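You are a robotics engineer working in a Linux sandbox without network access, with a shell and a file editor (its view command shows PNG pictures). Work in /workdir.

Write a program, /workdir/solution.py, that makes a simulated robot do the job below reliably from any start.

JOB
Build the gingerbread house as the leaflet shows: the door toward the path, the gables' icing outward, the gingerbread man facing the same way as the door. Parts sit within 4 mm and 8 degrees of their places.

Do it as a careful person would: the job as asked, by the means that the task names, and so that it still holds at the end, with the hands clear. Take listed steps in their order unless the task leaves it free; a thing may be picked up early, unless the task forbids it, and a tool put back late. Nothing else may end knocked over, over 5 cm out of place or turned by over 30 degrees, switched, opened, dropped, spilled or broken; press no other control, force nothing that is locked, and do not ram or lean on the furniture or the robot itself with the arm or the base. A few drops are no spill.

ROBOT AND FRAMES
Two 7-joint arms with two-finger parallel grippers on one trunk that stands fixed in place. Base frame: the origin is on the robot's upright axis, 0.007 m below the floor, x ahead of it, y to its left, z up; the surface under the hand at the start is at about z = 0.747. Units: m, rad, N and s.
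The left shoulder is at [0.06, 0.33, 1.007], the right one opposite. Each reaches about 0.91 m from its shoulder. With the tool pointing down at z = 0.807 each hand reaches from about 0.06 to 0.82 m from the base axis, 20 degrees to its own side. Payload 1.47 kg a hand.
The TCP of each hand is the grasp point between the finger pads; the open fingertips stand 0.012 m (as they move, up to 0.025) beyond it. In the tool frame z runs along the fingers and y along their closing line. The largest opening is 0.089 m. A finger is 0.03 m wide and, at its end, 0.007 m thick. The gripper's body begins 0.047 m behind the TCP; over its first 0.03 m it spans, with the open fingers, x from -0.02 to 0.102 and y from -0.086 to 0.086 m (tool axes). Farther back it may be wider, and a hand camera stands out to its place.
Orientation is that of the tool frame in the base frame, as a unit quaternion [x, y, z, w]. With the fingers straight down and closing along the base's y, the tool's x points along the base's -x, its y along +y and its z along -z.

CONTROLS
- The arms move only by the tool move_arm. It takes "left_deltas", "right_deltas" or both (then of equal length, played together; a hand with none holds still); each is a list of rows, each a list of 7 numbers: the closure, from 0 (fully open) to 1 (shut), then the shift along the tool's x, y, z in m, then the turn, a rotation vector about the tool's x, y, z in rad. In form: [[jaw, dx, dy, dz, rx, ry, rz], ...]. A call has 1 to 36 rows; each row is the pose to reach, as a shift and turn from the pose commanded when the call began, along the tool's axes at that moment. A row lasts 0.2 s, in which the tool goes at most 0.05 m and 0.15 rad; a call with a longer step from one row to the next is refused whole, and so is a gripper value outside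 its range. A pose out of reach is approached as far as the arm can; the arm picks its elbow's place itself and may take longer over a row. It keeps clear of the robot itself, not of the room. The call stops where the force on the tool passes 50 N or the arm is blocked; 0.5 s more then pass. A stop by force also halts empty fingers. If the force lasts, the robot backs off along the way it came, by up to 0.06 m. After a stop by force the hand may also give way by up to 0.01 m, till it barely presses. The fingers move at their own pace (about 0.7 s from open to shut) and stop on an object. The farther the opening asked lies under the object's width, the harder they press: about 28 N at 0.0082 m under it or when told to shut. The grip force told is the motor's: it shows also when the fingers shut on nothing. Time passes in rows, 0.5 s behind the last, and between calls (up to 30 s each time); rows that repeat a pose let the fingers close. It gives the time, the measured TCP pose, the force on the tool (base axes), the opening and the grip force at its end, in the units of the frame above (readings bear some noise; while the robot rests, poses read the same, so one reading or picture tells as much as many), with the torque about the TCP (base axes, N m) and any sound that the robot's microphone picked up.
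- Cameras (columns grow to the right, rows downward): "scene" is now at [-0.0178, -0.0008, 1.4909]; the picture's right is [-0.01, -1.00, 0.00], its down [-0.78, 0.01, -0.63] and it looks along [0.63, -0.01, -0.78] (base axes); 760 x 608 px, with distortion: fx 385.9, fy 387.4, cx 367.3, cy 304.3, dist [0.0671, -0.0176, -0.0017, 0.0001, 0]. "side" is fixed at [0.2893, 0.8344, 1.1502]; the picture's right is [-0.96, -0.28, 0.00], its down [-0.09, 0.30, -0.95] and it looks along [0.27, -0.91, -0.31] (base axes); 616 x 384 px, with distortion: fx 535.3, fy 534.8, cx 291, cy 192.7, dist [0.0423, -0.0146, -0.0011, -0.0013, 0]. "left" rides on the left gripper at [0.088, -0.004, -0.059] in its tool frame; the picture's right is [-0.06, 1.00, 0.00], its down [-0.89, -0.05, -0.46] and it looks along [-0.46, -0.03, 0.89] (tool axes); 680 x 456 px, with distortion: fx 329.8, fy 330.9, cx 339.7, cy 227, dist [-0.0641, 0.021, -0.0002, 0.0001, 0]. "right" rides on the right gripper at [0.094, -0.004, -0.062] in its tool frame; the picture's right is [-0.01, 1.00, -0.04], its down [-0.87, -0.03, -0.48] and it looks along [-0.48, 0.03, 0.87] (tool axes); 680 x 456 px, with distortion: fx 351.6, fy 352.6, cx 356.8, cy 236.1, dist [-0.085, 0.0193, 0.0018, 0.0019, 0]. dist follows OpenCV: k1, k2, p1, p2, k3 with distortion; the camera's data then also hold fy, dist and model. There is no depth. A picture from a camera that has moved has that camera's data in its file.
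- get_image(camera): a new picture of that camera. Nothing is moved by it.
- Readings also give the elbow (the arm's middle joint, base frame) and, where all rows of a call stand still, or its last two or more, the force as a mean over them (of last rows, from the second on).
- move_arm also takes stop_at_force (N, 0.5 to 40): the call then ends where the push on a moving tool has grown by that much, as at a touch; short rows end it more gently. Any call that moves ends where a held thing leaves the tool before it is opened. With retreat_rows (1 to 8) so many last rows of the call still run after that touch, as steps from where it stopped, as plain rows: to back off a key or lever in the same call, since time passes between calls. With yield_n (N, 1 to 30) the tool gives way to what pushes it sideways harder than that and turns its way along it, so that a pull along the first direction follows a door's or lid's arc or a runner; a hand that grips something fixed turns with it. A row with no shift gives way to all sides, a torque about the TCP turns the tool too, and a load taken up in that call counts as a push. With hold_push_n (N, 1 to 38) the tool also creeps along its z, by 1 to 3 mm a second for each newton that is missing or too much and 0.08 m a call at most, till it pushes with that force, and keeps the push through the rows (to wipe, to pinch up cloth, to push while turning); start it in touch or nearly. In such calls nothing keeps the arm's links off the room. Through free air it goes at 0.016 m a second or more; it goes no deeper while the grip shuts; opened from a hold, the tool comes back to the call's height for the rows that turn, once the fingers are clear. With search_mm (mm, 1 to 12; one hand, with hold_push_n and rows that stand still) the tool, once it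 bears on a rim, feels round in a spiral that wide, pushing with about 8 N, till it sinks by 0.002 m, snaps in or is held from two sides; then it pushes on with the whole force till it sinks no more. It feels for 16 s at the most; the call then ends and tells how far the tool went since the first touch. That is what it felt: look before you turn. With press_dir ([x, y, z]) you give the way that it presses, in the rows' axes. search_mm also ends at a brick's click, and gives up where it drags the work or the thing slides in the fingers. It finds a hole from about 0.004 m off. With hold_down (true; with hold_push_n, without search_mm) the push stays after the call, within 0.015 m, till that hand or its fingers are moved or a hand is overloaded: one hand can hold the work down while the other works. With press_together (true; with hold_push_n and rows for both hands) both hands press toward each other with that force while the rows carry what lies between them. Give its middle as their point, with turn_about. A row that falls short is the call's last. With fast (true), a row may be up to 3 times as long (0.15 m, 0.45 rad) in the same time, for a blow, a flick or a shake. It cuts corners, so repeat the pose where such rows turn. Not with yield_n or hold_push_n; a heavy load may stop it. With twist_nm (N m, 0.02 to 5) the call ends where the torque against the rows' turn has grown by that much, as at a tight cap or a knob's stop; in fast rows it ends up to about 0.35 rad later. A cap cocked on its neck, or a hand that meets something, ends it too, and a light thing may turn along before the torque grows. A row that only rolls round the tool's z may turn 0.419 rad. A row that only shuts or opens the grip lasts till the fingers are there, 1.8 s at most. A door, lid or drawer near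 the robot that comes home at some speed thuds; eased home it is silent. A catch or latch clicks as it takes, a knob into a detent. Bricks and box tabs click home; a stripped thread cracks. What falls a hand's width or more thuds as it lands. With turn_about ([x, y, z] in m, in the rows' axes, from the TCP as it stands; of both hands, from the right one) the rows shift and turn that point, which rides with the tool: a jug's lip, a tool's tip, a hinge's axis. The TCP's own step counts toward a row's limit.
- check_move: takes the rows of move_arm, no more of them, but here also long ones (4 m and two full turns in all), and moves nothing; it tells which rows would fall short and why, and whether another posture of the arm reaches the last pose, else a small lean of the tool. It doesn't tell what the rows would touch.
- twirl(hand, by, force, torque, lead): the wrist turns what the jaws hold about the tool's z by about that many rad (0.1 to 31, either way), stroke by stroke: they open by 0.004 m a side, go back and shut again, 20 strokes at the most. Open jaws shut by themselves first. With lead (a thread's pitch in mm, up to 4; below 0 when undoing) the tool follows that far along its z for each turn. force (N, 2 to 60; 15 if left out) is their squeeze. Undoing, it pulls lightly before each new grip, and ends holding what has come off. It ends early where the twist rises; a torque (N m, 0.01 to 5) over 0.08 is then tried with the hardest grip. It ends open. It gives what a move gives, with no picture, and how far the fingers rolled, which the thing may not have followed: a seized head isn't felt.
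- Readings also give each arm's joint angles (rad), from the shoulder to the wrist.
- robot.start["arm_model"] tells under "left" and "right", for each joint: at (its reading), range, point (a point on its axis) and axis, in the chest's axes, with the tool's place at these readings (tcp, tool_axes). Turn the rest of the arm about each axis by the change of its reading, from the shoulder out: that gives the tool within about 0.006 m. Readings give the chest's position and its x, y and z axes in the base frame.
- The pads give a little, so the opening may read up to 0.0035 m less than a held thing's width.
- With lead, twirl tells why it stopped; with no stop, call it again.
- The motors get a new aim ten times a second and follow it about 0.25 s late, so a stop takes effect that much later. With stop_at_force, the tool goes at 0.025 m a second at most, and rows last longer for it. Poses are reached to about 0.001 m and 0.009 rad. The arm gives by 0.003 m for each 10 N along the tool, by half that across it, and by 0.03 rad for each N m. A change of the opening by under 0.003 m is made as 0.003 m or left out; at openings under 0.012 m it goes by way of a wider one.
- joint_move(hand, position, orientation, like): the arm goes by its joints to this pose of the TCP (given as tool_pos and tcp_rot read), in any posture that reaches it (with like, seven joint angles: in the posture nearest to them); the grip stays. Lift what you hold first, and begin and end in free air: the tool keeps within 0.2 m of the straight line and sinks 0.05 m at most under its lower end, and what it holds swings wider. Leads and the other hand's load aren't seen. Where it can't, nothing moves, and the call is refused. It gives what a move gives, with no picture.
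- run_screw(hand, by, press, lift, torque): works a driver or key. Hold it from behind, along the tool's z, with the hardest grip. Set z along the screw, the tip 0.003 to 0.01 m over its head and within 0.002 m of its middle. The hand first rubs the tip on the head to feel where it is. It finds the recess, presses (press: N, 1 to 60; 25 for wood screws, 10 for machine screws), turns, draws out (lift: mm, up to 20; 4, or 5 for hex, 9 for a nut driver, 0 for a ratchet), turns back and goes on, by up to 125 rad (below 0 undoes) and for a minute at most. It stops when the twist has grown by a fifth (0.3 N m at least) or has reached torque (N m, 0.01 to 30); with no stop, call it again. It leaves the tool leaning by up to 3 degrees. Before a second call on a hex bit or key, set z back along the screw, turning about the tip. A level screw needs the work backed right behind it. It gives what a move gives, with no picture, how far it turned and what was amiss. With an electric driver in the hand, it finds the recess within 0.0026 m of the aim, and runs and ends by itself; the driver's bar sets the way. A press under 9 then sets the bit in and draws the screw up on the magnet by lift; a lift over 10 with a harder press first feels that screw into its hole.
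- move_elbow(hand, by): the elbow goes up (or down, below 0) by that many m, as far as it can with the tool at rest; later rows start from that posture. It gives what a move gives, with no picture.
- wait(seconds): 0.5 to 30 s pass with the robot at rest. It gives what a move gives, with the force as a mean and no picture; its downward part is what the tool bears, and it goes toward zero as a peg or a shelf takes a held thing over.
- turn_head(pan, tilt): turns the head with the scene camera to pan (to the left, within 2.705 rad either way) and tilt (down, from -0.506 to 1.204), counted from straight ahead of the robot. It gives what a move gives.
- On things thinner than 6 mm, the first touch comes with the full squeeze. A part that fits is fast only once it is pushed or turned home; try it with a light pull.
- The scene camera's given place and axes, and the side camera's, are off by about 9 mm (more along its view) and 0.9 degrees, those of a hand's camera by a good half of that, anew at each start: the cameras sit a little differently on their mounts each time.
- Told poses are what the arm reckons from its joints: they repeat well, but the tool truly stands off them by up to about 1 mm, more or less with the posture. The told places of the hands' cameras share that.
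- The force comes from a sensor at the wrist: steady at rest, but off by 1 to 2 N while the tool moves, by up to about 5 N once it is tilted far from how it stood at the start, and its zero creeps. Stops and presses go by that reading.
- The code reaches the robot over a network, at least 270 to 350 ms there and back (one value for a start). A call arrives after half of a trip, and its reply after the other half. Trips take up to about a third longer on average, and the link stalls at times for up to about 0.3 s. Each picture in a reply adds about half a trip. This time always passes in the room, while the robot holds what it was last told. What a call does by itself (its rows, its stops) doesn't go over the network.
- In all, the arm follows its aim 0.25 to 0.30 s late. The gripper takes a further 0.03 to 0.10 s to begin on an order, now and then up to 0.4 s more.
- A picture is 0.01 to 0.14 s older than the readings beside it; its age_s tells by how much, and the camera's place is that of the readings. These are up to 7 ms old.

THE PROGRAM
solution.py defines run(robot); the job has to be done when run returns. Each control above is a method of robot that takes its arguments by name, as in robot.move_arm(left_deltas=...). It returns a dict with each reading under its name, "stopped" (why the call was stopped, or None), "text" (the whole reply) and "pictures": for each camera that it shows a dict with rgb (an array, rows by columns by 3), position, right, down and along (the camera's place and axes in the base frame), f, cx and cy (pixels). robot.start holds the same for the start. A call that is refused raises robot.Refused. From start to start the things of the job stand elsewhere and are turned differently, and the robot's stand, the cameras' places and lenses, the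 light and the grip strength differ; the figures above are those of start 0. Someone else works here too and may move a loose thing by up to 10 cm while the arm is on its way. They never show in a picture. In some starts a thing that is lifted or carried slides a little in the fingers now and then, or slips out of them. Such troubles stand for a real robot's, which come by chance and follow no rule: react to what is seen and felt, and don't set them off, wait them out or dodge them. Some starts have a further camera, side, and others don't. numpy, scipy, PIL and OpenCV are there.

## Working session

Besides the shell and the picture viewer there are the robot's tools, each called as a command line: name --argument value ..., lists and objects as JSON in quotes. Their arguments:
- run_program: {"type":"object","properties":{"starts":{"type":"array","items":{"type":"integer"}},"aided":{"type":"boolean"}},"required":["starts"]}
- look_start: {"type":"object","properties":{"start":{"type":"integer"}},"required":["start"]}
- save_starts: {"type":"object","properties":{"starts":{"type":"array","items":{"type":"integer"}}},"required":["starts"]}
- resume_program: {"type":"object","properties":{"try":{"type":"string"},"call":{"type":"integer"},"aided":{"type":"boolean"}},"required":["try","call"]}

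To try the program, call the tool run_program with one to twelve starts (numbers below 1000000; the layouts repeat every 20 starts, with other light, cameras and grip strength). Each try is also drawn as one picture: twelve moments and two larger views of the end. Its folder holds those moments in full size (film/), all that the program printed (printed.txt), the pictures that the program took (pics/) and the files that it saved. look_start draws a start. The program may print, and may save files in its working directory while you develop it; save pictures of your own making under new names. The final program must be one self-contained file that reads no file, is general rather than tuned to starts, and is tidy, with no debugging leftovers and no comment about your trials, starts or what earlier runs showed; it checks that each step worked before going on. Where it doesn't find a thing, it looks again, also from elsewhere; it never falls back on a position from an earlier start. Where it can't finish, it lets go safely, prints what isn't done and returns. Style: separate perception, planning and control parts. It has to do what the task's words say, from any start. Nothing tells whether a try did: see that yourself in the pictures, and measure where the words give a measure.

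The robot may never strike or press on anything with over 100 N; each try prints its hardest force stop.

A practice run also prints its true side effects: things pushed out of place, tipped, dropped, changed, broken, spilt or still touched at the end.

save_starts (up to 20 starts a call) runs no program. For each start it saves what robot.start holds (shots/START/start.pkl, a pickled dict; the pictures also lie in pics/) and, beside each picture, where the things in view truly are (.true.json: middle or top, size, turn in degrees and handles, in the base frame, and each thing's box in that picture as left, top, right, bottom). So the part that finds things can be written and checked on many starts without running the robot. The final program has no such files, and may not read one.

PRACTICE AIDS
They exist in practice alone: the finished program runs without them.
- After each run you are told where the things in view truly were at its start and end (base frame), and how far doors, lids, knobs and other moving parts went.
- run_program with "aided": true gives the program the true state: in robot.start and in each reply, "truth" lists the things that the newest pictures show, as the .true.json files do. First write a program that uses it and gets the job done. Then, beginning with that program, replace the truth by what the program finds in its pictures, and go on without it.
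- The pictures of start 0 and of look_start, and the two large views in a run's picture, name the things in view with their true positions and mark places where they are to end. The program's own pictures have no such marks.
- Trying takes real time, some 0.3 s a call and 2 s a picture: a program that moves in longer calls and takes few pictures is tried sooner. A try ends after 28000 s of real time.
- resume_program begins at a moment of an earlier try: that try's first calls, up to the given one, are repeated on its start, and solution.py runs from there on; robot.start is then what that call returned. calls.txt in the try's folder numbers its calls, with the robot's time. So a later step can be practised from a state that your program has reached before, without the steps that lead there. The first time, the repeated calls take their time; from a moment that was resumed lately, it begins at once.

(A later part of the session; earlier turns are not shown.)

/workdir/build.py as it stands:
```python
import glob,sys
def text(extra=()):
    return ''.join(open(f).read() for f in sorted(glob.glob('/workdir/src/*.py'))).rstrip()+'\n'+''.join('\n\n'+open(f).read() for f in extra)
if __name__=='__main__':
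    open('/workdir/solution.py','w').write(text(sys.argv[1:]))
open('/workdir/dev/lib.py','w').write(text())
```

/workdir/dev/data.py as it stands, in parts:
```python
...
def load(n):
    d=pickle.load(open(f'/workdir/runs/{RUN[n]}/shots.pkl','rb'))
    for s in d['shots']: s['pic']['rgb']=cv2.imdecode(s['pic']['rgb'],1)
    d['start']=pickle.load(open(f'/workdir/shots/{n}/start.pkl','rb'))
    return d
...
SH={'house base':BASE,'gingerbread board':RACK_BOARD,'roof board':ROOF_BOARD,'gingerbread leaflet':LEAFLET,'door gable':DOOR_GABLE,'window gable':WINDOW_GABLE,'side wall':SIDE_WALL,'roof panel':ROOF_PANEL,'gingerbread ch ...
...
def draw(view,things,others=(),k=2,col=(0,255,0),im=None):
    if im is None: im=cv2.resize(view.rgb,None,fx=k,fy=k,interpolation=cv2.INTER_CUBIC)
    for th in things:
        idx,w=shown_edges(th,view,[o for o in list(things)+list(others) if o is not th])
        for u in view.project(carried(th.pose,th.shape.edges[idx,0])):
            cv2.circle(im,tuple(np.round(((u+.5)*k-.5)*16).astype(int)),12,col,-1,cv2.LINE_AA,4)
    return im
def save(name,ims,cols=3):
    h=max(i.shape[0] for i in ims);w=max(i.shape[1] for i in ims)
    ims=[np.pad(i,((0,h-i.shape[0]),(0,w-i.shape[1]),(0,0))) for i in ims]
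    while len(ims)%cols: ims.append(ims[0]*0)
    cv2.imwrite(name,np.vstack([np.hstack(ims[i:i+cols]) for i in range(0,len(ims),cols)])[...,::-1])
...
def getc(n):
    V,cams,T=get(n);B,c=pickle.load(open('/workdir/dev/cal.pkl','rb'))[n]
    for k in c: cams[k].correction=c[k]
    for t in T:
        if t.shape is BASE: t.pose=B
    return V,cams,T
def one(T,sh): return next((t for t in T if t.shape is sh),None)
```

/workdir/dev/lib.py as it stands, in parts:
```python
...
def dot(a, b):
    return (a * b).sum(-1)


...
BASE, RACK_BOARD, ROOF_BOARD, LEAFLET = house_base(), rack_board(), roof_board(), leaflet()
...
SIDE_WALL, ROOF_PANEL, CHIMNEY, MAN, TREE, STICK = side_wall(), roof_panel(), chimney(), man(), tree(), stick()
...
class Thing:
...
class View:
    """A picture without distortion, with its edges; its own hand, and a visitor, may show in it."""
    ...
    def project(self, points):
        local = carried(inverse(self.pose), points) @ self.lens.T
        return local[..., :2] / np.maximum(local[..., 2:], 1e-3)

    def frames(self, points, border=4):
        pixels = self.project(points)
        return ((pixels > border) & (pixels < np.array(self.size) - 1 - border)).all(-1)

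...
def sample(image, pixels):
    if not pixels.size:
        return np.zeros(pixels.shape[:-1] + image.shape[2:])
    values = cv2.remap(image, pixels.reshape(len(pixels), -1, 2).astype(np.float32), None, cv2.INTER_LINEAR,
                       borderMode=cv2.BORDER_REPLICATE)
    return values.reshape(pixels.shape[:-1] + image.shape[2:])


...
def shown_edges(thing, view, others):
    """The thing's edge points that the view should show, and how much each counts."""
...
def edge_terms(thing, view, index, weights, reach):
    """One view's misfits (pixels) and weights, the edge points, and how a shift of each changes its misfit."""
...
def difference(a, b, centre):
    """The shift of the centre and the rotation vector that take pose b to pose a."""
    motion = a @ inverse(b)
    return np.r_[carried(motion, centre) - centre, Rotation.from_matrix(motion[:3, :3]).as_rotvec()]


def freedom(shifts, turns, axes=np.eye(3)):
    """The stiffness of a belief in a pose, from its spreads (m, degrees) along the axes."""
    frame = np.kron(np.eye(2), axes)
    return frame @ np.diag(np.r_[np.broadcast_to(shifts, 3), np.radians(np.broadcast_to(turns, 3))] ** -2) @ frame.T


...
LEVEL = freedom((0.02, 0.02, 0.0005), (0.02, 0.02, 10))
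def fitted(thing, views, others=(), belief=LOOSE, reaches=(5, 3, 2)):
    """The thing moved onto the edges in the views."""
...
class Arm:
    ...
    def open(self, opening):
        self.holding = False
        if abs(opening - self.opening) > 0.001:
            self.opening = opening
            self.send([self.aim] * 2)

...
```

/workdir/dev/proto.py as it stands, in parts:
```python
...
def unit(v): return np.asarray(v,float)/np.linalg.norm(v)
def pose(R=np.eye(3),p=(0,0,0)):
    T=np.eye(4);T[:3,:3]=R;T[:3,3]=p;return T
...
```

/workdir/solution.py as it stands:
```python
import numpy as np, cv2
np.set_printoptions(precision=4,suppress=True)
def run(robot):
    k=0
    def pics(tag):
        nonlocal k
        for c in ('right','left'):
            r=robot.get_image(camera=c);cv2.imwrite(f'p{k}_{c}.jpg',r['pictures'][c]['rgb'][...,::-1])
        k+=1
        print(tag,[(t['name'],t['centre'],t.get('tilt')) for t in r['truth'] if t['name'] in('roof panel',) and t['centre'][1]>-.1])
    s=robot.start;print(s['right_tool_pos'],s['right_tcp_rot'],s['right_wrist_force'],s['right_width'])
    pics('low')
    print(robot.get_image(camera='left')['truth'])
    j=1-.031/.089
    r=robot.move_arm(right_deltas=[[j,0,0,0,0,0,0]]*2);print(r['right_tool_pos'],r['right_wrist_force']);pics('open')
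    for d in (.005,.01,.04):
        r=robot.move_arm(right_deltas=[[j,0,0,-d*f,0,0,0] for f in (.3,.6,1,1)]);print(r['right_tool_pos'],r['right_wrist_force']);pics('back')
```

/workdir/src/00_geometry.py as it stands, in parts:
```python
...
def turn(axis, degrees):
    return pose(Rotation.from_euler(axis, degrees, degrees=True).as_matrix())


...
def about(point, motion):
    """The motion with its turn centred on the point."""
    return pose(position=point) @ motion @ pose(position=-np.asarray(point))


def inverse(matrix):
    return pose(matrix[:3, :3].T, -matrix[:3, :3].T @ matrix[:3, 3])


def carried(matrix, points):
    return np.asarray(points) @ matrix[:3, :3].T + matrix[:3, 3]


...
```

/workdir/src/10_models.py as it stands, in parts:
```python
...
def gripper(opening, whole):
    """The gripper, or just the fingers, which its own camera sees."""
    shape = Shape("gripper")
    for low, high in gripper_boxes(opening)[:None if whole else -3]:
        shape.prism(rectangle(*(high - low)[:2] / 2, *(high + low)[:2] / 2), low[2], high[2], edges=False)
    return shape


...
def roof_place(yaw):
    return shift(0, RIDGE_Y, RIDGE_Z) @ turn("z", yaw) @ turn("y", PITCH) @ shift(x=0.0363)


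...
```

View /tmp/a.png

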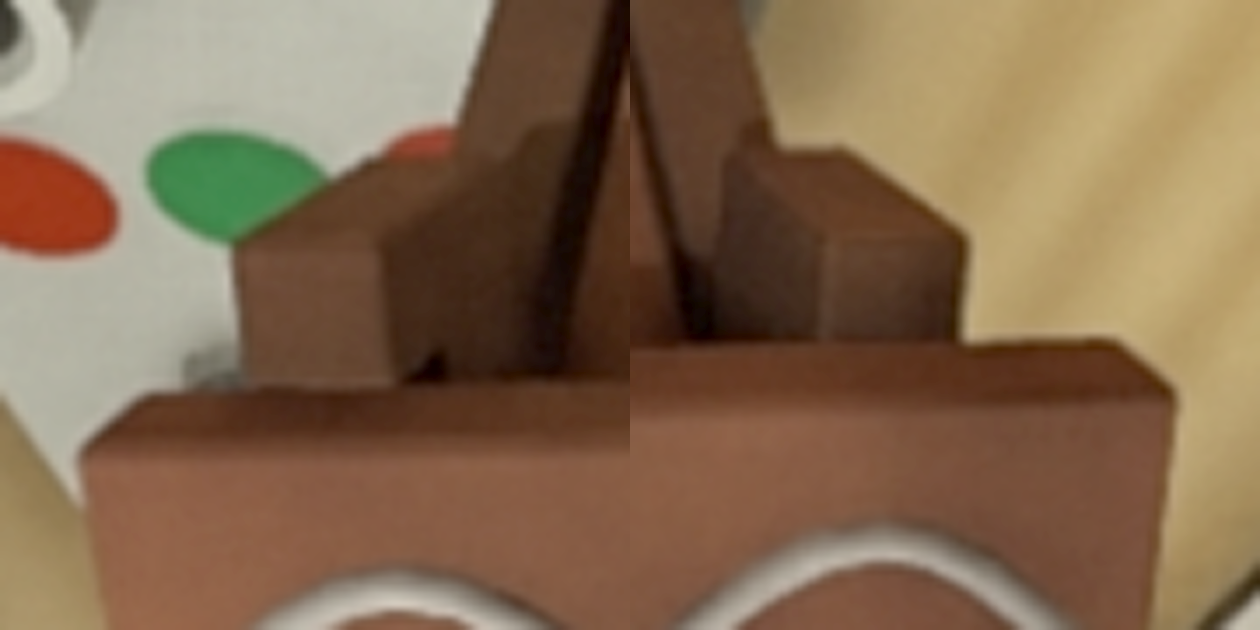

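```bash
cd /workdir/dev && python3 ../build.py >/dev/null; time python3 t_model.py "roof panel" chimney "side wall" "door gable" 2>&1 | cut -c1-120; cd ..; python3 - <<'EOF'
import pickle,numpy as np
s=pickle.load(open('shots/3/start.pkl','rb'))
for side in ('left','right'):
    m=s['arm_model'][side]
    for k,v in m.items():
        if side=='right' or k not in('at','range','point','axis'): print(side,k,v)
EOF
grep -h " q " runs/014_start9/printed.txt | sed 's/err.*q \[/[/' | cut -c1-90 | awk 'NR%3==0' | head -40
```

```text
door g [50.5  4.  33.3] [0. 0. 1.] d [-0.5  0.   0. ] q 0.43 n 266
door g [54.9  4.  53. ] [ 0.8 -0.  -0.6] d [-0.  -0.1 -0. ] q 0.48 n 127
door g [64.7  4.  57.3] [0.6 0.  0.8] d [-0.4  0.   0.3] q 0.62 n 287
door g [67.1  4.  66.4] [-0.8  0.   0.6] d [-0.  -0.1 -0. ] q 0.43 n 114
door g [61.9  4.  65.8] [-0.7 -0.  -0.7] d [-0.1  0.1  0.1] q 0.52 n 186
door g [28.5  4.  85. ] [-0.8  0.   0.6] d [-0.  -0.1 -0. ] q 0.64 n 1231
door g [-28.4   4.   85.1] [-0.8 -0.  -0.6] d [ 0. -0. -0.] q 0.66 n 1363
door g [-61.8   4.   65.8] [-0.7  0.   0.7] d [ 0.1 -0.   0.1] q 0.43 n 164
door g [-67.1   4.   66.4] [-0.8  0.  -0.6] d [ 0.  -0.1 -0. ] q 0.45 n 120
door g [-64.7   4.   57.3] [ 0.6 -0.  -0.8] d [ 0.4 -0.2  0.3] q 0.47 n 254
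door g [-54.9   4.   53. ] [0.8 0.  0.6] d [ 0.1 -0.2 -0.1] q 0.51 n 142
door g [-50.5   4.   33.2] [ 0. -0. -1.] d [ 0.5 -0.3  0. ] q 0.34 n 238
door g [67.1 -4.  66.4] [-0.8  0.   0.6] d [0.  0.1 0. ] q 0.52 n 120
door g [61.9 -4.  65.8] [-0.7 -0.  -0.7] d [-0.2  0.1  0.2] q 0.56 n 193
door g [28.5 -4.  85. ] [-0.8  0.   0.6] d [0. 0. 0.] q 0.67 n 1302
door g [-28.3  -4.   85.2] [-0.8 -0.  -0.6] d [ 0.  0. -0.] q 0.63 n 1425
door g [-61.9  -4.   65.8] [-0.7  0.   0.7] d [ 0.2 -0.   0.2] q 0.46 n 170
door g [-67.1  -4.   66.4] [-0.8  0.  -0.6] d [-0.   0.1  0. ] q 0.44 n 131
door g [70.   0.  64.5] [ 0. -1.  0.] d [-0.4  0.   0.3] q 0.45 n 223
door g [64.2 -0.  68.3] [ 0. -1.  0.] d [-0.7  0.   0.9] q 0.18 n 133
door g [59.5  0.  63.3] [ 0. -1.  0.] d [ 0.1 -0.   0.4] q 0.22 n 135
door g [  0.   0. 105.] [ 0. -1.  0.] d [0.1 0.  0.1] q 0.18 n 122
door g [-59.5   0.   63.3] [ 0. -1.  0.] d [-0.   0.   0.6] q 0.36 n 127
door g [-64.2   0.   68.3] [ 0. -1.  0.] d [ 0.7 -0.   0.9] q 0.20 n 124
door g [-70.    0.   64.5] [ 0. -1.  0.] d [0.2 0.  0.1] q 0.42 n 207
door g [ 0.1  4.  -0. ] [1. 0. 0.] d [0.  0.1 0.7] q 0.71 n 277
door g [50.5 -4.  33.6] [0. 0. 1.] d [-0.6  0.   0. ] q 0.33 n 177
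door g [54.9 -4.  53. ] [ 0.8 -0.  -0.6] d [-0.1  0.2 -0.1] q 0.59 n 104
door g [64.7 -4.  57.3] [0.6 0.  0.8] d [-0.4  0.1  0.3] q 0.55 n 229
door g [-64.7  -4.   57.3] [ 0.6 -0.  -0.8] d [0.3 0.  0.2] q 0.61 n 213
door g [-54.9  -4.   53. ] [0.8 0.  0.6] d [ 0.1  0.3 -0.2] q 0.55 n 107
door g [-50.5  -4.   32.9] [ 0. -0. -1.] d [ 0.5  0.  -0. ] q 0.37 n 182
door g [-4.3 -4.   0. ] [1. 0. 0.] d [ 0.  -0.   0.1] q 0.57 n 264
side w [-0.4  4.  68. ] [-1.  0.  0.] d [ 0.  -0.1  0. ] q 0.68 n 5383
side w [44.  -4.  42.2] [0. 0. 1.] d [-0.3  0.1 -0. ] q 0.54 n 714
side w [-0.3 -4.  68. ] [-1.  0.  0.] d [-0.   0.1  0. ] q 0.72 n 4819
side w [-44.   -4.   42.7] [ 0. -0. -1.] d [0.2 0.1 0. ] q 0.52 n 571
side w [44. -0. 68.] [ 0. -1.  0.] d [-0.1 -0.   0.1] q 0.53 n 477
side w [-44.  -0.  68.] [ 0. -1.  0.] d [ 0.1  0.  -0. ] q 0.52 n 426
side w [44.   4.  41.5] [0. 0. 1.] d [-0.1 -0.2  0. ] q 0.45 n 380
side w [-44.    4.   41.2] [ 0. -0. -1.] d [ 0.4 -0.1  0. ] q 0.37 n 460
roof p [35.5 -1.   0. ] [0. 1. 0.] d [-0.3  0.   0.1] q 0.46 n 2457
roof p [ -0. -62.   8.] [1. 0. 0.] d [-0.   0.1 -0.2] q 0.64 n 2994
roof p [35.5 -0.6  8. ] [0. 1. 0.] d [-0.2 -0.  -0. ] q 0.67 n 4902
roof p [-0. 62.  8.] [-1.  0.  0.] d [ 0.  -0.2 -0.1] q 0.57 n 3026
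roof p [-35.5  -0.7   8. ] [ 0. -1.  0.] d [ 0.2 -0.  -0.1] q 0.69 n 4877
roof p [35.5 62.   4. ] [0. 0. 1.] d [-0.2 -0.3 -0. ] q 0.23 n 61
roof p [9.3 1.5 8. ] [-0.2  1.   0. ] d [-0.2 -0.  -0. ] q 0.66 n 90
roof p [8.4 4.3 8. ] [-0.4  0.9  0. ] d [-0.1 -0.1 -0. ] q 0.66 n 85
roof p [6.6 6.6 8. ] [-0.7  0.7  0. ] d [-0.1 -0.1 -0.1] q 0.64 n 84
roof p [-1.5 -9.3  8. ] [ 1.  -0.2  0. ] d [0.  0.  0.2] q 0.77 n 107
roof p [ 1.5 -9.3  8. ] [1.  0.2 0. ] d [-0.   0.1  0.1] q 0.71 n 109
roof p [ 4.3 -8.4  8. ] [0.9 0.4 0. ] d [-0.   0.1  0.1] q 0.72 n 103
roof p [ 6.6 -6.6  8. ] [0.7 0.7 0. ] d [-0.1  0.1  0.1] q 0.72 n 102
roof p [ 8.4 -4.3  8. ] [0.4 0.9 0. ] d [-0.1  0.1  0. ] q 0.70 n 101
roof p [ 9.3 -1.5  8. ] [0.2 1.  0. ] d [-0.2  0.  -0.1] q 0.67 n 95
roof p [ 9.3  1.5 23. ] [-0.2  1.   0. ] d [-0.1 -0.  -0.7] q 0.22 n 148
roof p [ 8.4  4.3 23. ] [-0.4  0.9  0. ] d [-0.2 -0.1 -0.5] q 0.24 n 147
roof p [ 6.6  6.6 23. ] [-0.7  0.7  0. ] d [-0.1 -0.1 -0.4] q 0.28 n 146
roof p [ 4.3  8.4 23. ] [-0.9  0.4  0. ] d [-0.1 -0.1 -0.4] q 0.28 n 150
roof p [ 1.5  9.3 23. ] [-1.   0.2  0. ] d [-0.  -0.2 -0.5] q 0.26 n 148
roof p [-1.5  9.3 23. ] [-1.  -0.2  0. ] d [ 0.  -0.2 -0.5] q 0.30 n 147
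roof p [-4.3  8.4 23. ] [-0.9 -0.4  0. ] d [ 0.1 -0.1 -0.5] q 0.26 n 141
roof p [-6.6  6.6 23. ] [-0.7 -0.7  0. ] d [ 0.1 -0.1 -0.4] q 0.26 n 145
roof p [-8.4  4.3 23. ] [-0.4 -0.9  0. ] d [ 0.1 -0.1 -0.6] q 0.22 n 145
roof p [-9.3  1.5 23. ] [-0.2 -1.   0. ] d [ 0.2 -0.  -0.5] q 0.24 n 146
roof p [-9.3 -1.5 23. ] [ 0.2 -1.   0. ] d [ 0.1  0.  -0.4] q 0.24 n 145
roof p [-8.4 -4.3 23. ] [ 0.4 -0.9  0. ] d [ 0.2  0.1 -0.4] q 0.23 n 148
roof p [-6.6 -6.6 23. ] [ 0.7 -0.7  0. ] d [ 0.1  0.1 -0.6] q 0.27 n 146
roof p [-4.3 -8.4 23. ] [ 0.9 -0.4  0. ] d [ 0.1  0.1 -0.6] q 0.30 n 146
roof p [-1.5 -9.3 23. ] [ 1.  -0.2  0. ] d [ 0.   0.1 -0.6] q 0.29 n 144
roof p [ 1.5 -9.3 23. ] [1.  0.2 0. ] d [-0.   0.1 -0.6] q 0.27 n 143
roof p [ 4.3 -8.4 23. ] [0.9 0.4 0. ] d [-0.1  0.1 -0.5] q 0.24 n 144
roof p [ 6.6 -6.6 23. ] [0.7 0.7 0. ] d [-0.1  0.1 -0.4] q 0.25 n 146
roof p [ 8.4 -4.3 23. ] [0.4 0.9 0. ] d [-0.1  0.1 -0.4] q 0.22 n 147
roof p [ 9.3 -1.5 23. ] [0.2 1.  0. ] d [-0.2  0.  -0.4] q 0.22 n 149
roof p [ 6.  1. 26.] [-0.2  1.   0. ] d [-0.2 -0.   0.5] q 0.48 n 90
roof p [ 5.5  2.8 26. ] [-0.4  0.9  0. ] d [-0.1 -0.1  0.7] q 0.47 n 85
roof p [ 4.3  4.3 26. ] [-0.7  0.7  0. ] d [-0.1 -0.1  0.6] q 0.47 n 85
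roof p [-2.8 -5.5 26. ] [ 0.9 -0.4  0. ] d [0.  0.1 0.7] q 0.51 n 102
roof p [-1. -6. 26.] [ 1.  -0.2  0. ] d [0.  0.  0.8] q 0.52 n 107
roof p [ 1. -6. 26.] [1.  0.2 0. ] d [-0.   0.1  0.7] q 0.53 n 108
roof p [ 2.8 -5.5 26. ] [0.9 0.4 0. ] d [-0.   0.1  0.7] q 0.52 n 103
roof p [ 4.3 -4.3 26. ] [0.7 0.7 0. ] d [-0.1  0.1  0.7] q 0.50 n 102
roof p [ 5.5 -2.8 26. ] [0.4 0.9 0. ] d [-0.2  0.1  0.6] q 0.49 n 100
roof p [ 6. -1. 26.] [0.2 1.  0. ] d [-0.2  0.   0.6] q 0.49 n 93
roof p [ 6.  1. 27.] [-0.2  1.   0. ] d [-0.  -0.   0.1] q 0.53 n 153
roof p [ 5.5  2.8 27. ] [-0.4  0.9  0. ] d [-0.1 -0.   0.1] q 0.53 n 155
roof p [ 4.3  4.3 27. ] [-0.7  0.7  0. ] d [-0.  -0.   0.1] q 0.53 n 157
roof p [ 2.8  5.5 27. ] [-0.9  0.4  0. ] d [-0. -0.  0.] q 0.56 n 159
roof p [ 1.  6. 27.] [-1.   0.2  0. ] d [-0.  -0.1  0. ] q 0.59 n 163
roof p [-1.  6. 27.] [-1.  -0.2  0. ] d [ 0.  -0.1  0. ] q 0.58 n 163
roof p [-2.8  5.5 27. ] [-0.9 -0.4  0. ] d [ 0. -0.  0.] q 0.60 n 160
roof p [-4.3  4.3 27. ] [-0.7 -0.7  0. ] d [ 0. -0.  0.] q 0.56 n 160
roof p [-5.5  2.8 27. ] [-0.4 -0.9  0. ] d [ 0. -0.  0.] q 0.54 n 156
roof p [-6.  1. 27.] [-0.2 -1.   0. ] d [-0.  0. -0.] q 0.53 n 154
roof p [-6. -1. 27.] [ 0.2 -1.   0. ] d [-0.1 -0.   0.1] q 0.52 n 151
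roof p [-5.5 -2.8 27. ] [ 0.4 -0.9  0. ] d [-0.1 -0.   0.1] q 0.52 n 151
roof p [-4.3 -4.3 27. ] [ 0.7 -0.7  0. ] d [-0.  -0.   0.1] q 0.54 n 151
roof p [-2.8 -5.5 27. ] [ 0.9 -0.4  0. ] d [-0. -0.  0.] q 0.58 n 152
roof p [-1. -6. 27.] [ 1.  -0.2  0. ] d [-0. -0.  0.] q 0.59 n 152
roof p [ 1. -6. 27.] [1.  0.2 0. ] d [ 0. -0.  0.] q 0.58 n 153
roof p [ 2.8 -5.5 27. ] [0.9 0.4 0. ] d [-0.  0.  0.] q 0.57 n 154
roof p [ 4.3 -4.3 27. ] [0.7 0.7 0. ] d [-0.   0.   0.1] q 0.57 n 153
roof p [ 5.5 -2.8 27. ] [0.4 0.9 0. ] d [-0.   0.   0.1] q 0.56 n 152
roof p [ 6. -1. 27.] [0.2 1.  0. ] d [-0.   0.   0.2] q 0.52 n 153
roof p [ -0.1 -62.    0. ] [1. 0. 0.] d [0.  0.3 0.1] q 0.56 n 1421
roof p [-35.5  -0.4   0. ] [ 0. -1.  0.] d [ 0.5 -0.  -0.2] q 0.48 n 2585
roof p [-6.6  6.6  8. ] [-0.7 -0.7  0. ] d [ 0.  -0.   0.2] q 0.72 n 87
roof p [-8.4  4.3  8. ] [-0.4 -0.9  0. ] d [ 0.1 -0.1  0. ] q 0.71 n 91
roof p [-9.3  1.5  8. ] [-0.2 -1.   0. ] d [ 0.1 -0.  -0.1] q 0.72 n 92
roof p [-9.3 -1.5  8. ] [ 0.2 -1.   0. ] d [ 0.2  0.  -0.1] q 0.70 n 96
roof p [-8.4 -4.3  8. ] [ 0.4 -0.9  0. ] d [ 0.1  0.  -0.1] q 0.70 n 94
roof p [-6.6 -6.6  8. ] [ 0.7 -0.7  0. ] d [ 0.1  0.1 -0. ] q 0.73 n 99
roof p [-4.3 -8.4  8. ] [ 0.9 -0.4  0. ] d [ 0.   0.1 -0. ] q 0.74 n 103
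roof p [-4.3  4.3 26. ] [-0.7 -0.7  0. ] d [ 0.  -0.   0.8] q 0.50 n 85
roof p [-5.5  2.8 26. ] [-0.4 -0.9  0. ] d [ 0.1 -0.   0.7] q 0.50 n 89
roof p [-6.  1. 26.] [-0.2 -1.   0. ] d [ 0.1 -0.   0.6] q 0.51 n 91
roof p [-6. -1. 26.] [ 0.2 -1.   0. ] d [0.1 0.  0.6] q 0.53 n 96
roof p [-5.5 -2.8 26. ] [ 0.4 -0.9  0. ] d [0.  0.  0.7] q 0.54 n 95
roof p [-4.3 -4.3 26. ] [ 0.7 -0.7  0. ] d [0.  0.  0.7] q 0.51 n 100
roof p [ 0.1 62.   0. ] [-1.  0.  0.] d [ 0.  -0.3  0.2] q 0.47 n 1094
roof p [-35.5 -62.    4. ] [0. 0. 1.] d [0.3 0.3 0. ] q 0.22 n 70
roof p [4.3 8.4 8. ] [-0.9  0.4  0. ] d [-0.1 -0.2 -0.1] q 0.67 n 83
roof p [1.5 9.3 8. ] [-1.   0.2  0. ] d [-0.  -0.1  0. ] q 0.70 n 80
roof p [-1.5  9.3  8. ] [-1.  -0.2  0. ] d [ 0.  -0.1  0.2] q 0.67 n 83
roof p [-4.3  8.4  8. ] [-0.9 -0.4  0. ] d [ 0.  -0.1  0.2] q 0.70 n 89
roof p [ 2.8  5.5 26. ] [-0.9  0.4  0. ] d [-0.1 -0.1  0.6] q 0.49 n 85
roof p [ 1.  6. 26.] [-1.   0.2  0. ] d [-0.  -0.1  0.7] q 0.48 n 79
roof p [-1.  6. 26.] [-1.  -0.2  0. ] d [ 0.  -0.2  0.5] q 0.49 n 82
roof p [-2.8  5.5 26. ] [-0.9 -0.4  0. ] d [ 0.1 -0.1  0.7] q 0.48 n 88
chimne [16. 13. 20.] [0. 0. 1.] d [-0.2 -0.2 -0. ] q 0.52 n 167
chimne [ -7.9 -13.    5.7] [0.8 0.  0.6] d [ 0.2  0.2 -0.3] q 0.51 n 193
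chimne [  7.9 -13.    5.6] [ 0.8 -0.  -0.6] d [-0.2  0.1 -0.3] q 0.53 n 212
chimne [  0.1 -13.   39. ] [-1.  0.  0.] d [-0.  -0.4  1.1] q 0.63 n 247
chimne [-16.  -13.   19.4] [ 0. -0. -1.] d [0.2 0.4 0. ] q 0.47 n 192
chimne [16. -0.  0.] [ 0. -1.  0.] d [-0.1 -0.   0.9] q 0.51 n 252
chimne [  0.1 -13.5  39. ] [1. 0. 0.] d [0.  0.1 1. ] q 0.56 n 412
chimne [16.5 -0.  39. ] [0. 1. 0.] d [-0.   0.   1.2] q 0.54 n 291
chimne [  0.1 -13.5  41. ] [1. 0. 0.] d [-0.   0.1 -0.4] q 0.76 n 514
chimne [16.5 -0.  41. ] [0. 1. 0.] d [-0.1 -0.  -0.3] q 0.71 n 477
chimne [ 0.1 13.5 41. ] [-1.  0.  0.] d [ 0.  -0.1 -0.2] q 0.74 n 585
chimne [-16.5   0.   41. ] [ 0. -1.  0.] d [ 0.1  0.  -0.2] q 0.72 n 484
chimne [-16.   13.   19.9] [ 0. -0. -1.] d [ 0.2 -0.1  0. ] q 0.54 n 143
chimne [ 16. -13.  20.] [0. 0. 1.] d [-0.4  0.2 -0. ] q 0.43 n 188
chimne [-16.   -0.1   0. ] [ 0. -1.  0.] d [0.1 0.  0.6] q 0.52 n 224
chimne [-16.   -0.3  39. ] [ 0. -1.  0.] d [-0.2 -0.   0.8] q 0.70 n 128
chimne [-16.5  -0.   39. ] [ 0. -1.  0.] d [0.1 0.  0.7] q 0.55 n 255
chimne [-0. 13. 39.] [-1.  0.  0.] d [-0.   0.3  0.9] q 0.68 n 149
chimne [-7.9 13.   5.7] [0.8 0.  0.6] d [ 0.2 -0.1 -0.3] q 0.55 n 107
chimne [ 7.9 13.   5.6] [ 0.8 -0.  -0.6] d [-0.2 -0.1 -0.2] q 0.58 n 121
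chimne [ 0.  13.5 39. ] [-1.  0.  0.] d [-0.  -0.2  0.7] q 0.60 n 241
chimne [16.  -0.1 39. ] [ 0. -1.  0.] d [0.4 0.  1.2] q 0.63 n 155
side w [ 0.  4. -0.] [1. 0. 0.] d [-0.  -0.2  0.3] q 0.55 n 207
side w [ 0.5 -4.   0. ] [1. 0. 0.] d [-0.   0.1 -0.3] q 0.48 n 541
left slides [False, False, False, False, False, False, False]
left tcp [0.4573, 0.2755, -0.0205]
left tool_axes [[-1.0, -0.0013, -0.0017], [-0.0013, 1.0, -0.0015], [0.0017, -0.0015, -1.0]]
right at [1.12731, -0.2255, -0.59289, 1.96699, -0.12846, 1.36502, -2.56878]
right range [[-3.05433, 3.05433], [-2.02458, 2.05949], [-3.05433, 3.05433], [-0.05236, 3.15905], [-3.05433, 3.05433], [-1.65806, 3.10669], [-3.05433, 3.05433]]
right point [[0.06, -0.33, 0.0], [0.06, -0.33, 0.0], [0.0319, -0.3892, 0.2856], [0.0766, -0.3634, 0.2953], [0.3769, -0.1816, 0.3003], [0.3769, -0.1816, 0.3003], [0.4408, -0.1404, 0.2033]]
right axis [[0.0, 0.0, 1.0], [-0.9033, 0.4291, 0.0], [-0.096, -0.202, 0.9747], [-0.5155, 0.8478, 0.125], [0.8226, 0.5304, -0.205], [-0.542, 0.8404, -0.0005], [-0.0003, -0.0007, -1.0]]
right slides [False, False, False, False, False, False, False]
right tcp [0.4407, -0.1406, 0.0535]
right tool_axes [[-1.0, 0.0001, 0.0003], [0.0001, 1.0, -0.0007], [-0.0003, -0.0007, -1.0]]
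real	0m27.588s
user	0m28.188s
sys	0m0.914s
```

```bash
cd /workdir && cat runs/023_start3/pics/480_right.json; cat > dev/t_f.py <<'EOF'
from data import *
F=pickle.load(open('fit.pkl','rb'))
for n in range(0,20):
    V,cams,T=getc(n);base=one(T,BASE);out=''
    views=V['base'];P={'left':slice(6,15),'right':slice(15,24)}
    S=np.zeros((24,24));g=np.zeros(24);S[:6,:6]=freedom(.05,(.001,.001,20));r2=0;W=0
    for v in views:
        idx,w=shown_edges(base,v,[]);m,tr,p,pl=edge_terms(base,v,idx,w,3)
        rows=np.zeros((len(p),24));rows[:,:6]=np.c_[pl,np.cross(p-base.middle,pl)];loc=pl@v.pose[:3,:3];q=carried(inverse(v.pose),p)
        rad=dot(loc[:,:2],q[:,:2])
        rows[:,P[v.cam]]=np.c_[-loc,-np.cross(q,loc),rad,loc[:,:2]*q[:,2:]/v.lens[0,0]]
        S+=(rows.T*tr)@rows;g+=(rows.T*tr)@m;r2+=(tr*m*m).sum();W+=tr.sum()
    C=np.linalg.inv(S);x=C@g;s=np.sqrt(C.diagonal()*r2/W)
    for k in P:
        o=P[k].start;out+=' | dz %5.2f f%% %5.2f+-%.2f c %5.2f %5.2f +-%.2f'%(x[o+2]*1e3,x[o+6]*100,s[o+6]*100,x[o+7],x[o+8],s[o+7])
    print(n,'rms %.2f'%np.sqrt(r2/W),out)
EOF
cd dev && python3 t_f.py
```

```text
{"position": [0.4839, 0.1645, 0.8959], "right": [0.9742, 0.22, 0.0498], "down": [0.1054, -0.6393, 0.7616], "along": [0.1994, -0.7368, -0.646], "f": 364.2, "cx": 337.0, "cy": 217.4, "fy": 363.6, "dist": [-0.1062, 0.0233, -0.0004, 0.0003, 0], "model": "radial", "age_s": 0.115}0 rms 0.38  | dz  0.81 f% -0.28+-0.10 c -0.61 -0.36 +-0.19 | dz  0.84 f% -0.33+-0.08 c -0.04  0.18 +-0.17
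1 rms 0.41  | dz -0.26 f%  0.04+-0.10 c -1.02  0.32 +-0.20 | dz  0.64 f% -0.23+-0.10 c -0.65 -0.68 +-0.23
2 rms 0.39  | dz  0.91 f% -0.38+-0.09 c  0.21  0.68 +-0.18 | dz  1.32 f% -0.47+-0.09 c -0.28 -0.58 +-0.18
3 rms 0.38  | dz  0.84 f% -0.35+-0.08 c -0.42  0.04 +-0.16 | dz  1.20 f% -0.42+-0.09 c -0.29 -0.71 +-0.18
4 rms 0.41  | dz  0.46 f% -0.16+-0.09 c -0.20 -0.43 +-0.20 | dz  0.93 f% -0.33+-0.09 c -0.67 -0.42 +-0.19
5 rms 0.39  | dz -0.21 f% -0.02+-0.10 c -0.65  1.16 +-0.17 | dz  0.23 f% -0.14+-0.10 c -0.38  0.76 +-0.18
6 rms 0.45  | dz  0.85 f% -0.32+-0.12 c -0.05 -0.25 +-0.22 | dz  0.09 f% -0.03+-0.10 c  1.44 -0.10 +-0.22
7 rms 0.49  | dz -1.38 f%  0.48+-0.10 c -0.56  1.15 +-0.24 | dz  0.77 f% -0.26+-0.13 c -0.21 -0.52 +-0.27
8 rms 0.39  | dz  1.60 f% -0.60+-0.08 c -0.29 -0.59 +-0.17 | dz  1.12 f% -0.39+-0.08 c -0.15 -0.96 +-0.18
9 rms 0.42  | dz  0.67 f% -0.22+-0.10 c  0.27 -0.90 +-0.21 | dz  0.36 f% -0.17+-0.09 c  0.54  0.37 +-0.19
10 rms 0.43  | dz  0.76 f% -0.29+-0.09 c -0.43 -0.24 +-0.20 | dz  1.74 f% -0.61+-0.10 c -0.76 -1.22 +-0.22
11 rms 0.49  | dz  0.12 f% -0.06+-0.12 c -0.58  0.04 +-0.23 | dz -0.44 f%  0.15+-0.14 c  0.46  0.37 +-0.28
12 rms 0.35  | dz  0.60 f% -0.22+-0.08 c -0.37 -0.22 +-0.16 | dz  0.49 f% -0.22+-0.08 c -0.30  0.34 +-0.16
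13 rms 0.40  | dz  0.49 f% -0.19+-0.09 c -0.53 -0.10 +-0.20 | dz  0.78 f% -0.26+-0.09 c -0.40 -1.03 +-0.18
14 rms 0.50  | dz -0.55 f%  0.26+-0.14 c -0.86 -0.05 +-0.27 | dz  1.44 f% -0.49+-0.13 c -0.25 -0.97 +-0.25
15 rms 0.51  | dz -0.69 f%  0.28+-0.16 c -0.06 -0.43 +-0.28 | dz  0.35 f% -0.11+-0.13 c  0.12  0.16 +-0.28
16 rms 0.42  | dz  0.23 f% -0.04+-0.11 c -0.36 -0.51 +-0.20 | dz -0.14 f%  0.01+-0.10 c -0.03  1.03 +-0.21
17 rms 0.49  | dz  1.30 f% -0.45+-0.12 c  0.01 -1.16 +-0.27 | dz  0.15 f% -0.12+-0.10 c -0.79  1.17 +-0.24
18 rms 0.45  | dz -0.80 f%  0.25+-0.10 c -0.56  1.30 +-0.23 | dz  1.18 f% -0.38+-0.10 c -0.18 -1.54 +-0.22
19 rms 0.52  | dz -2.09 f%  0.80+-0.13 c -0.39  0.96 +-0.29 | dz  2.98 f% -1.01+-0.13 c -0.49 -0.77 +-0.26
```

```bash
cd /workdir && cat > dev/t_roof.py <<'EOF'
from data import *
V,cams,T=getc(3);base=one(T,BASE)
p=json.load(open('../runs/023_start3/pics/480_right.json'));p['rgb']=cv2.imread('../runs/023_start3/pics/480_right.png')[...,::-1].copy()
tool=pose(Rotation.from_quat([0.627, 0.759, -0.11, 0.134]).as_matrix(),[0.4983, 0.0577, 0.8687])
v=View(p,cams['right'],Thing(gripper(.019,False),tool))
P=base.pose@roof_place(180)@about(ROOF_PANEL.middle,turn('y',-3));P[:3,3]+=np.array([.502,.040,.854])-carried(P,ROOF_PANEL.middle)
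r=Thing(ROOF_PANEL,P);ims=[draw(v,[r])]
ray=unit(r.middle-v.pose[:3,3])
for d in (-3,0,2,4,6):
    f=fitted(Thing(ROOF_PANEL,pose(position=ray*d*1e-3)@P),[v],[],freedom((0.003, 0.0005, 0.003), (0.5, 4, 2), tool[:3, :3]),(7,4,2))
    e=difference(f.pose,P,r.middle);print(d,'%.2f'%f.score,e[:3]@P[:3,:3]*1e3,np.degrees(e[3:]@P[:3,:3]))
    if d==0: ims=[draw(v,[f])[350:,200:1050]]
save('/tmp/a.png',ims,1)
EOF
cd dev && python3 t_roof.py
```

```text
-3 0.65 [0.34 0.04 0.35] [ 0.02 -0.02  0.07]
0 0.90 [-0.63  0.09 -1.97] [ 0.14 -0.2   0.03]
2 0.91 [-0.68  0.11 -2.05] [ 0.12 -0.15  0.05]
4 0.91 [-0.75  0.12 -2.18] [ 0.11 -0.06  0.06]
6 0.60 [-2.68  0.02 -3.99] [ 0.08 -0.04 -1.23]
```

View /tmp/a.png

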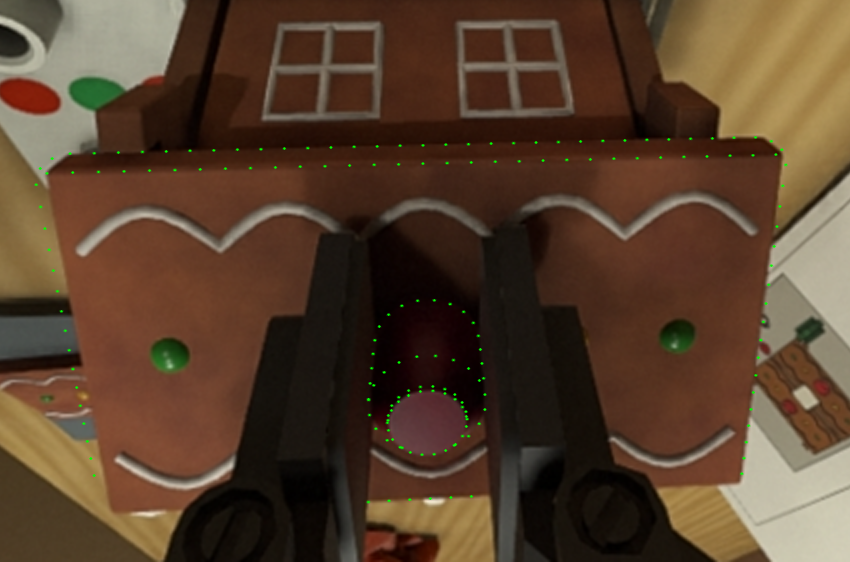

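```bash
cd /workdir && cat >> dev/t_roof.py <<'EOF'
print('corr',difference(cams['right'].correction,IDENTITY,np.zeros(3))*1e3)
f=fitted(r,[v],[],freedom(.003,3),(9,7,4,2));e=difference(f.pose,P,r.middle);print('%.2f'%f.score,e[:3]@v.pose[:3,:3]*1e3,np.degrees(e[3:]@P[:3,:3]))
H=[Thing(s,base.pose@p) for s,p in STEPS[:4]]
b=fitted(base,[v],H+[f],freedom(.005,(.01,.01,1)),(9,7,4,2));e=difference(b.pose,base.pose,base.middle);print('base %.2f'%b.score,e[:3]@v.pose[:3,:3]*1e3,np.degrees(e[3:]))
save('/tmp/a.png',[draw(v,[f,b],H)],1)
EOF
cd dev && python3 t_roof.py | tail -3
```

```text
corr [-3.32  1.64 -1.51  2.87 -1.43  5.68]
0.90 [-0.25  0.01  2.03] [ 0.4  -0.15 -0.05]
base 1.22 [0.12 0.01 0.75] [-0.    0.    0.03]
```

View /tmp/a.png

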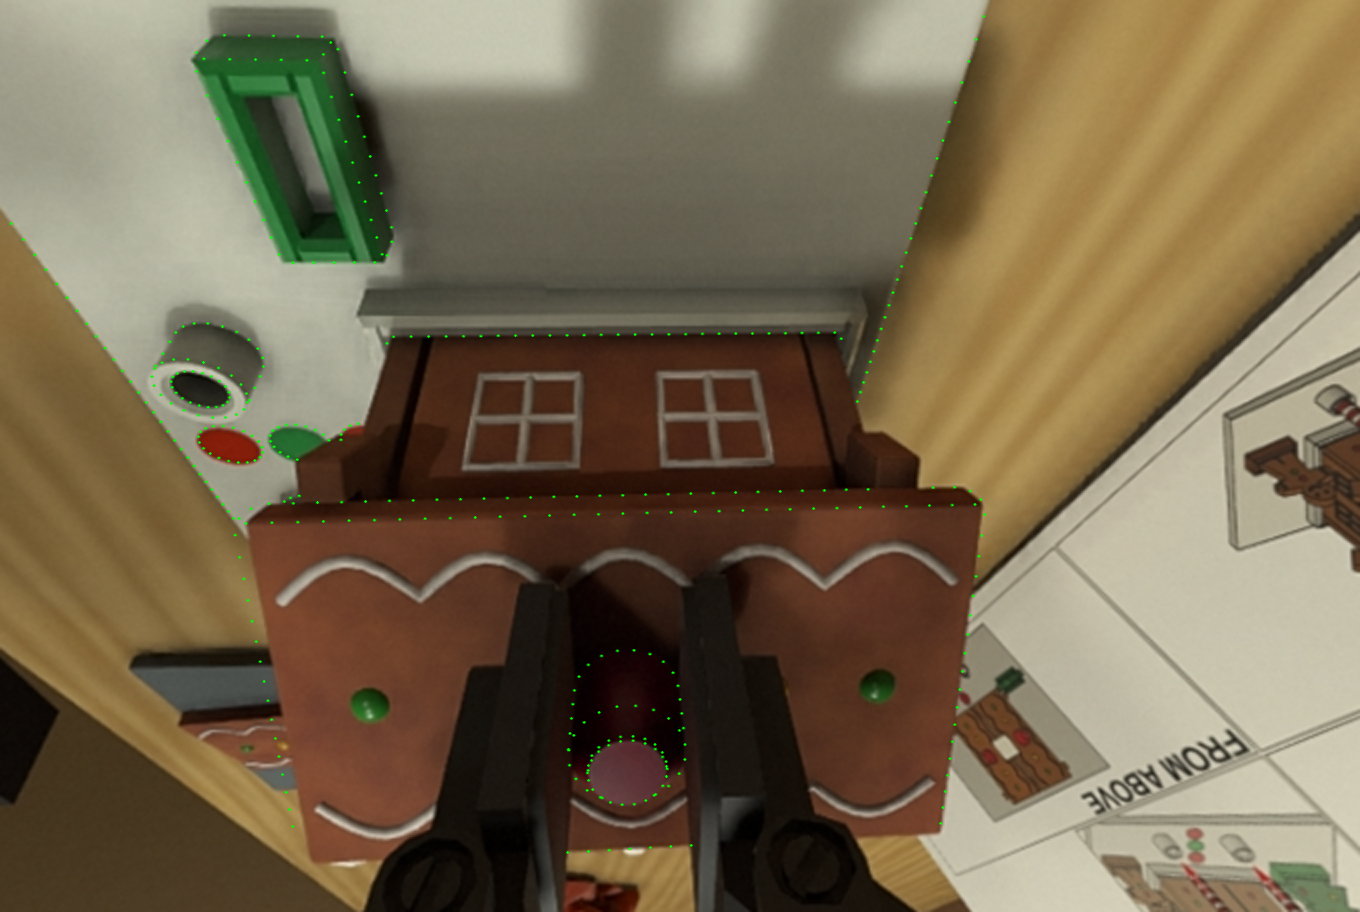

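```bash
cd /workdir && cat > dev/t_roof2.py <<'EOF'
from data import *
F=pickle.load(open('fit.pkl','rb'));ims=[]
for n in (1,2,3,5,6,7,9,11):
    V,cams,T=getc(n)
    T=[Thing(SH[t['name']],P) for t,P in F[n]]
    for t in T:
        if t.shape is not ROOF_PANEL: continue
        vs=V['right'];others=[o for o in T if o is not t and o.shape is not LEAFLET]
        t=fitted(t,vs,others,belief=LEVEL,reaches=(3,2));E=t.shape.edges
        acc=[]
        for v in vs:
            g=np.stack(np.meshgrid(np.arange(-42,42,.25),np.arange(-68,68,.25)),-1)*1e-3
            pts=carried(t.pose,np.concatenate([g,np.full(g.shape[:2]+(1,),.008)],-1))
            if v.frames(pts).all(): acc.append(sample(v.rgb,v.project(pts)))
        im=np.median(acc,0).astype(np.uint8)
        for x in (-35.5,35.5): im[::6,int((x+42)*4)]=(0,255,0)
        for y in (-62,62): im[int((y+68)*4),::6]=(0,255,0)
        cv2.putText(im,str(n),(150,100),0,1,(255,255,255));ims.append(im)
save('/tmp/a.png',ims[:10],5)
EOF
cd dev && python3 t_roof2.py
```

```text
(no output)
```

View /tmp/a.png

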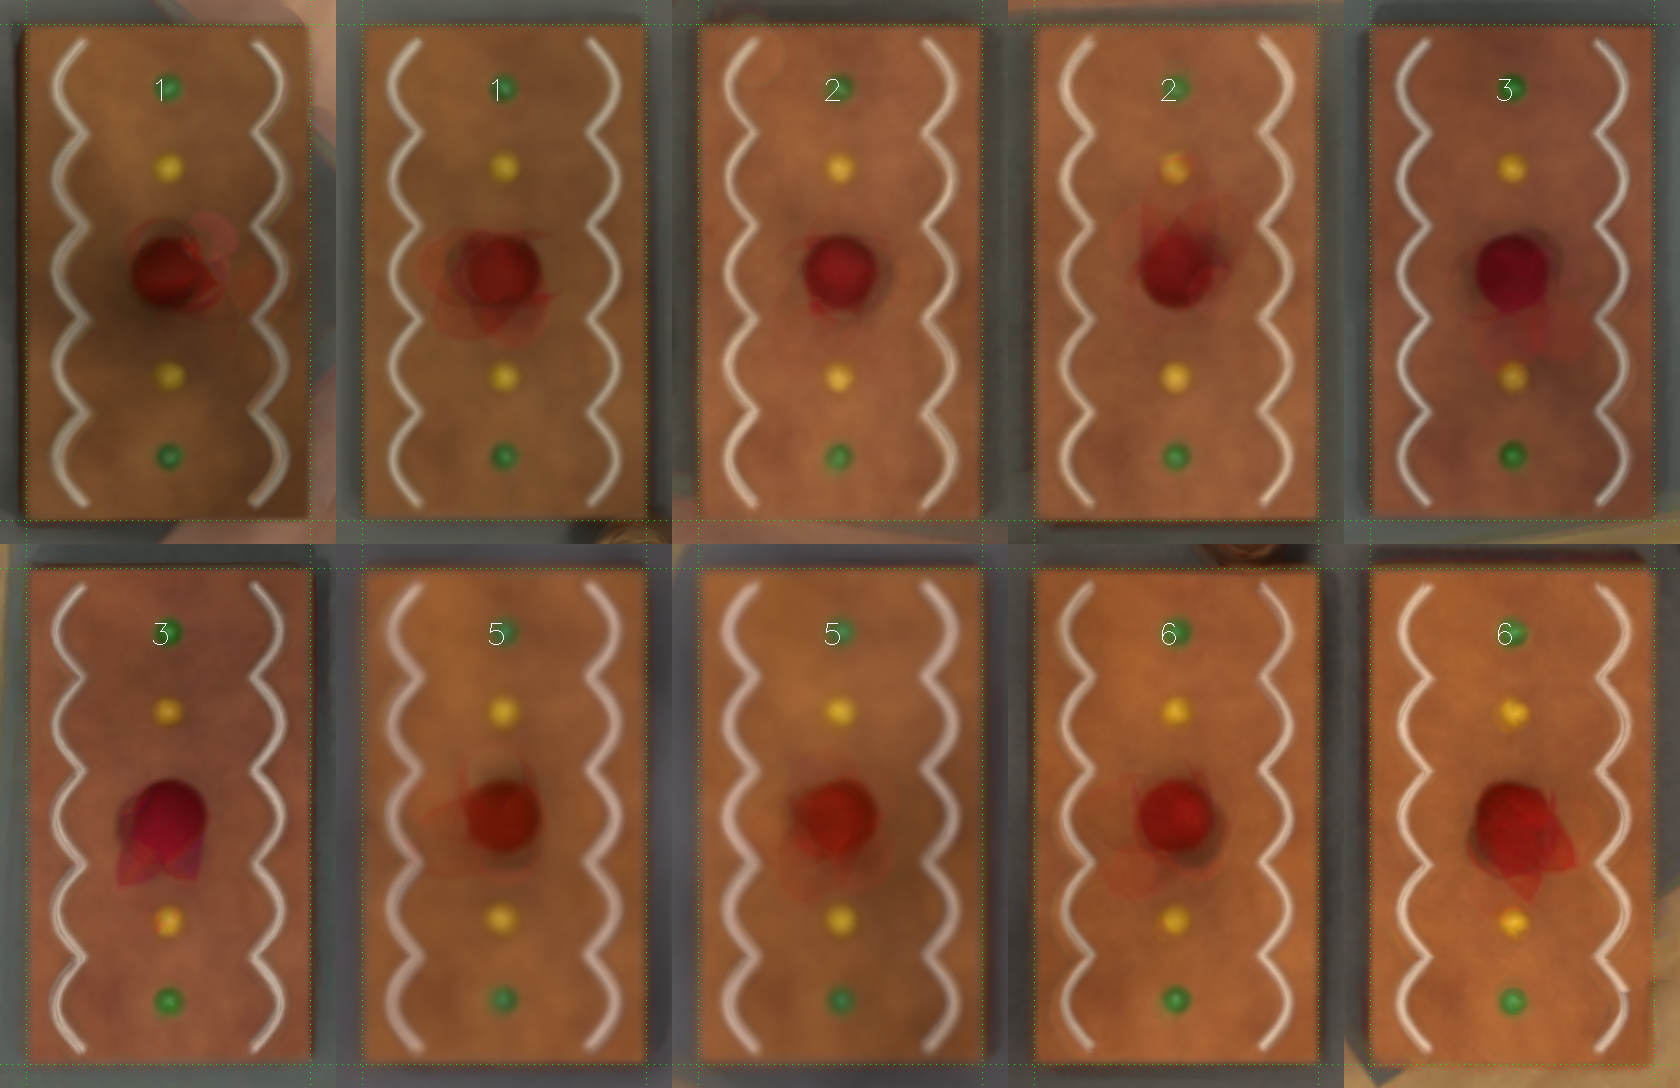

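```bash
cd /workdir && cat >> dev/t_roof.py <<'EOF'
print('--')
g=np.stack(np.meshgrid(np.arange(-42,42,.125),np.arange(-68,68,.125)),-1)*1e-3;ims=[]
for th in (r,f):
    pts=carried(th.pose,np.concatenate([g,np.full(g.shape[:2]+(1,),.008)],-1))
    im=sample(v.rgb,v.project(pts))
    m=((im[...,1].astype(int)-im[...,0])>10)&(np.abs(g[...,0])<.01)&(np.abs(g[...,1])<.055)
    for s in (-1,1): print(g[m&(s*g[...,1]>.03)].mean(0)*1e3)
    for x in (-35.5,35.5): im[::6,int((x+42)*8)]=(0,255,0)
    for y in (-62,62): im[int((y+68)*8),::6]=(0,255,0)
    ims.append(im)
save('/tmp/a.png',ims,2)
EOF
cd dev && python3 t_roof.py | tail -4
```

```text
[  0.11 -45.2 ]
[ 0.61 44.58]
[ -0.98 -46.28]
[-0.08 45.11]
```

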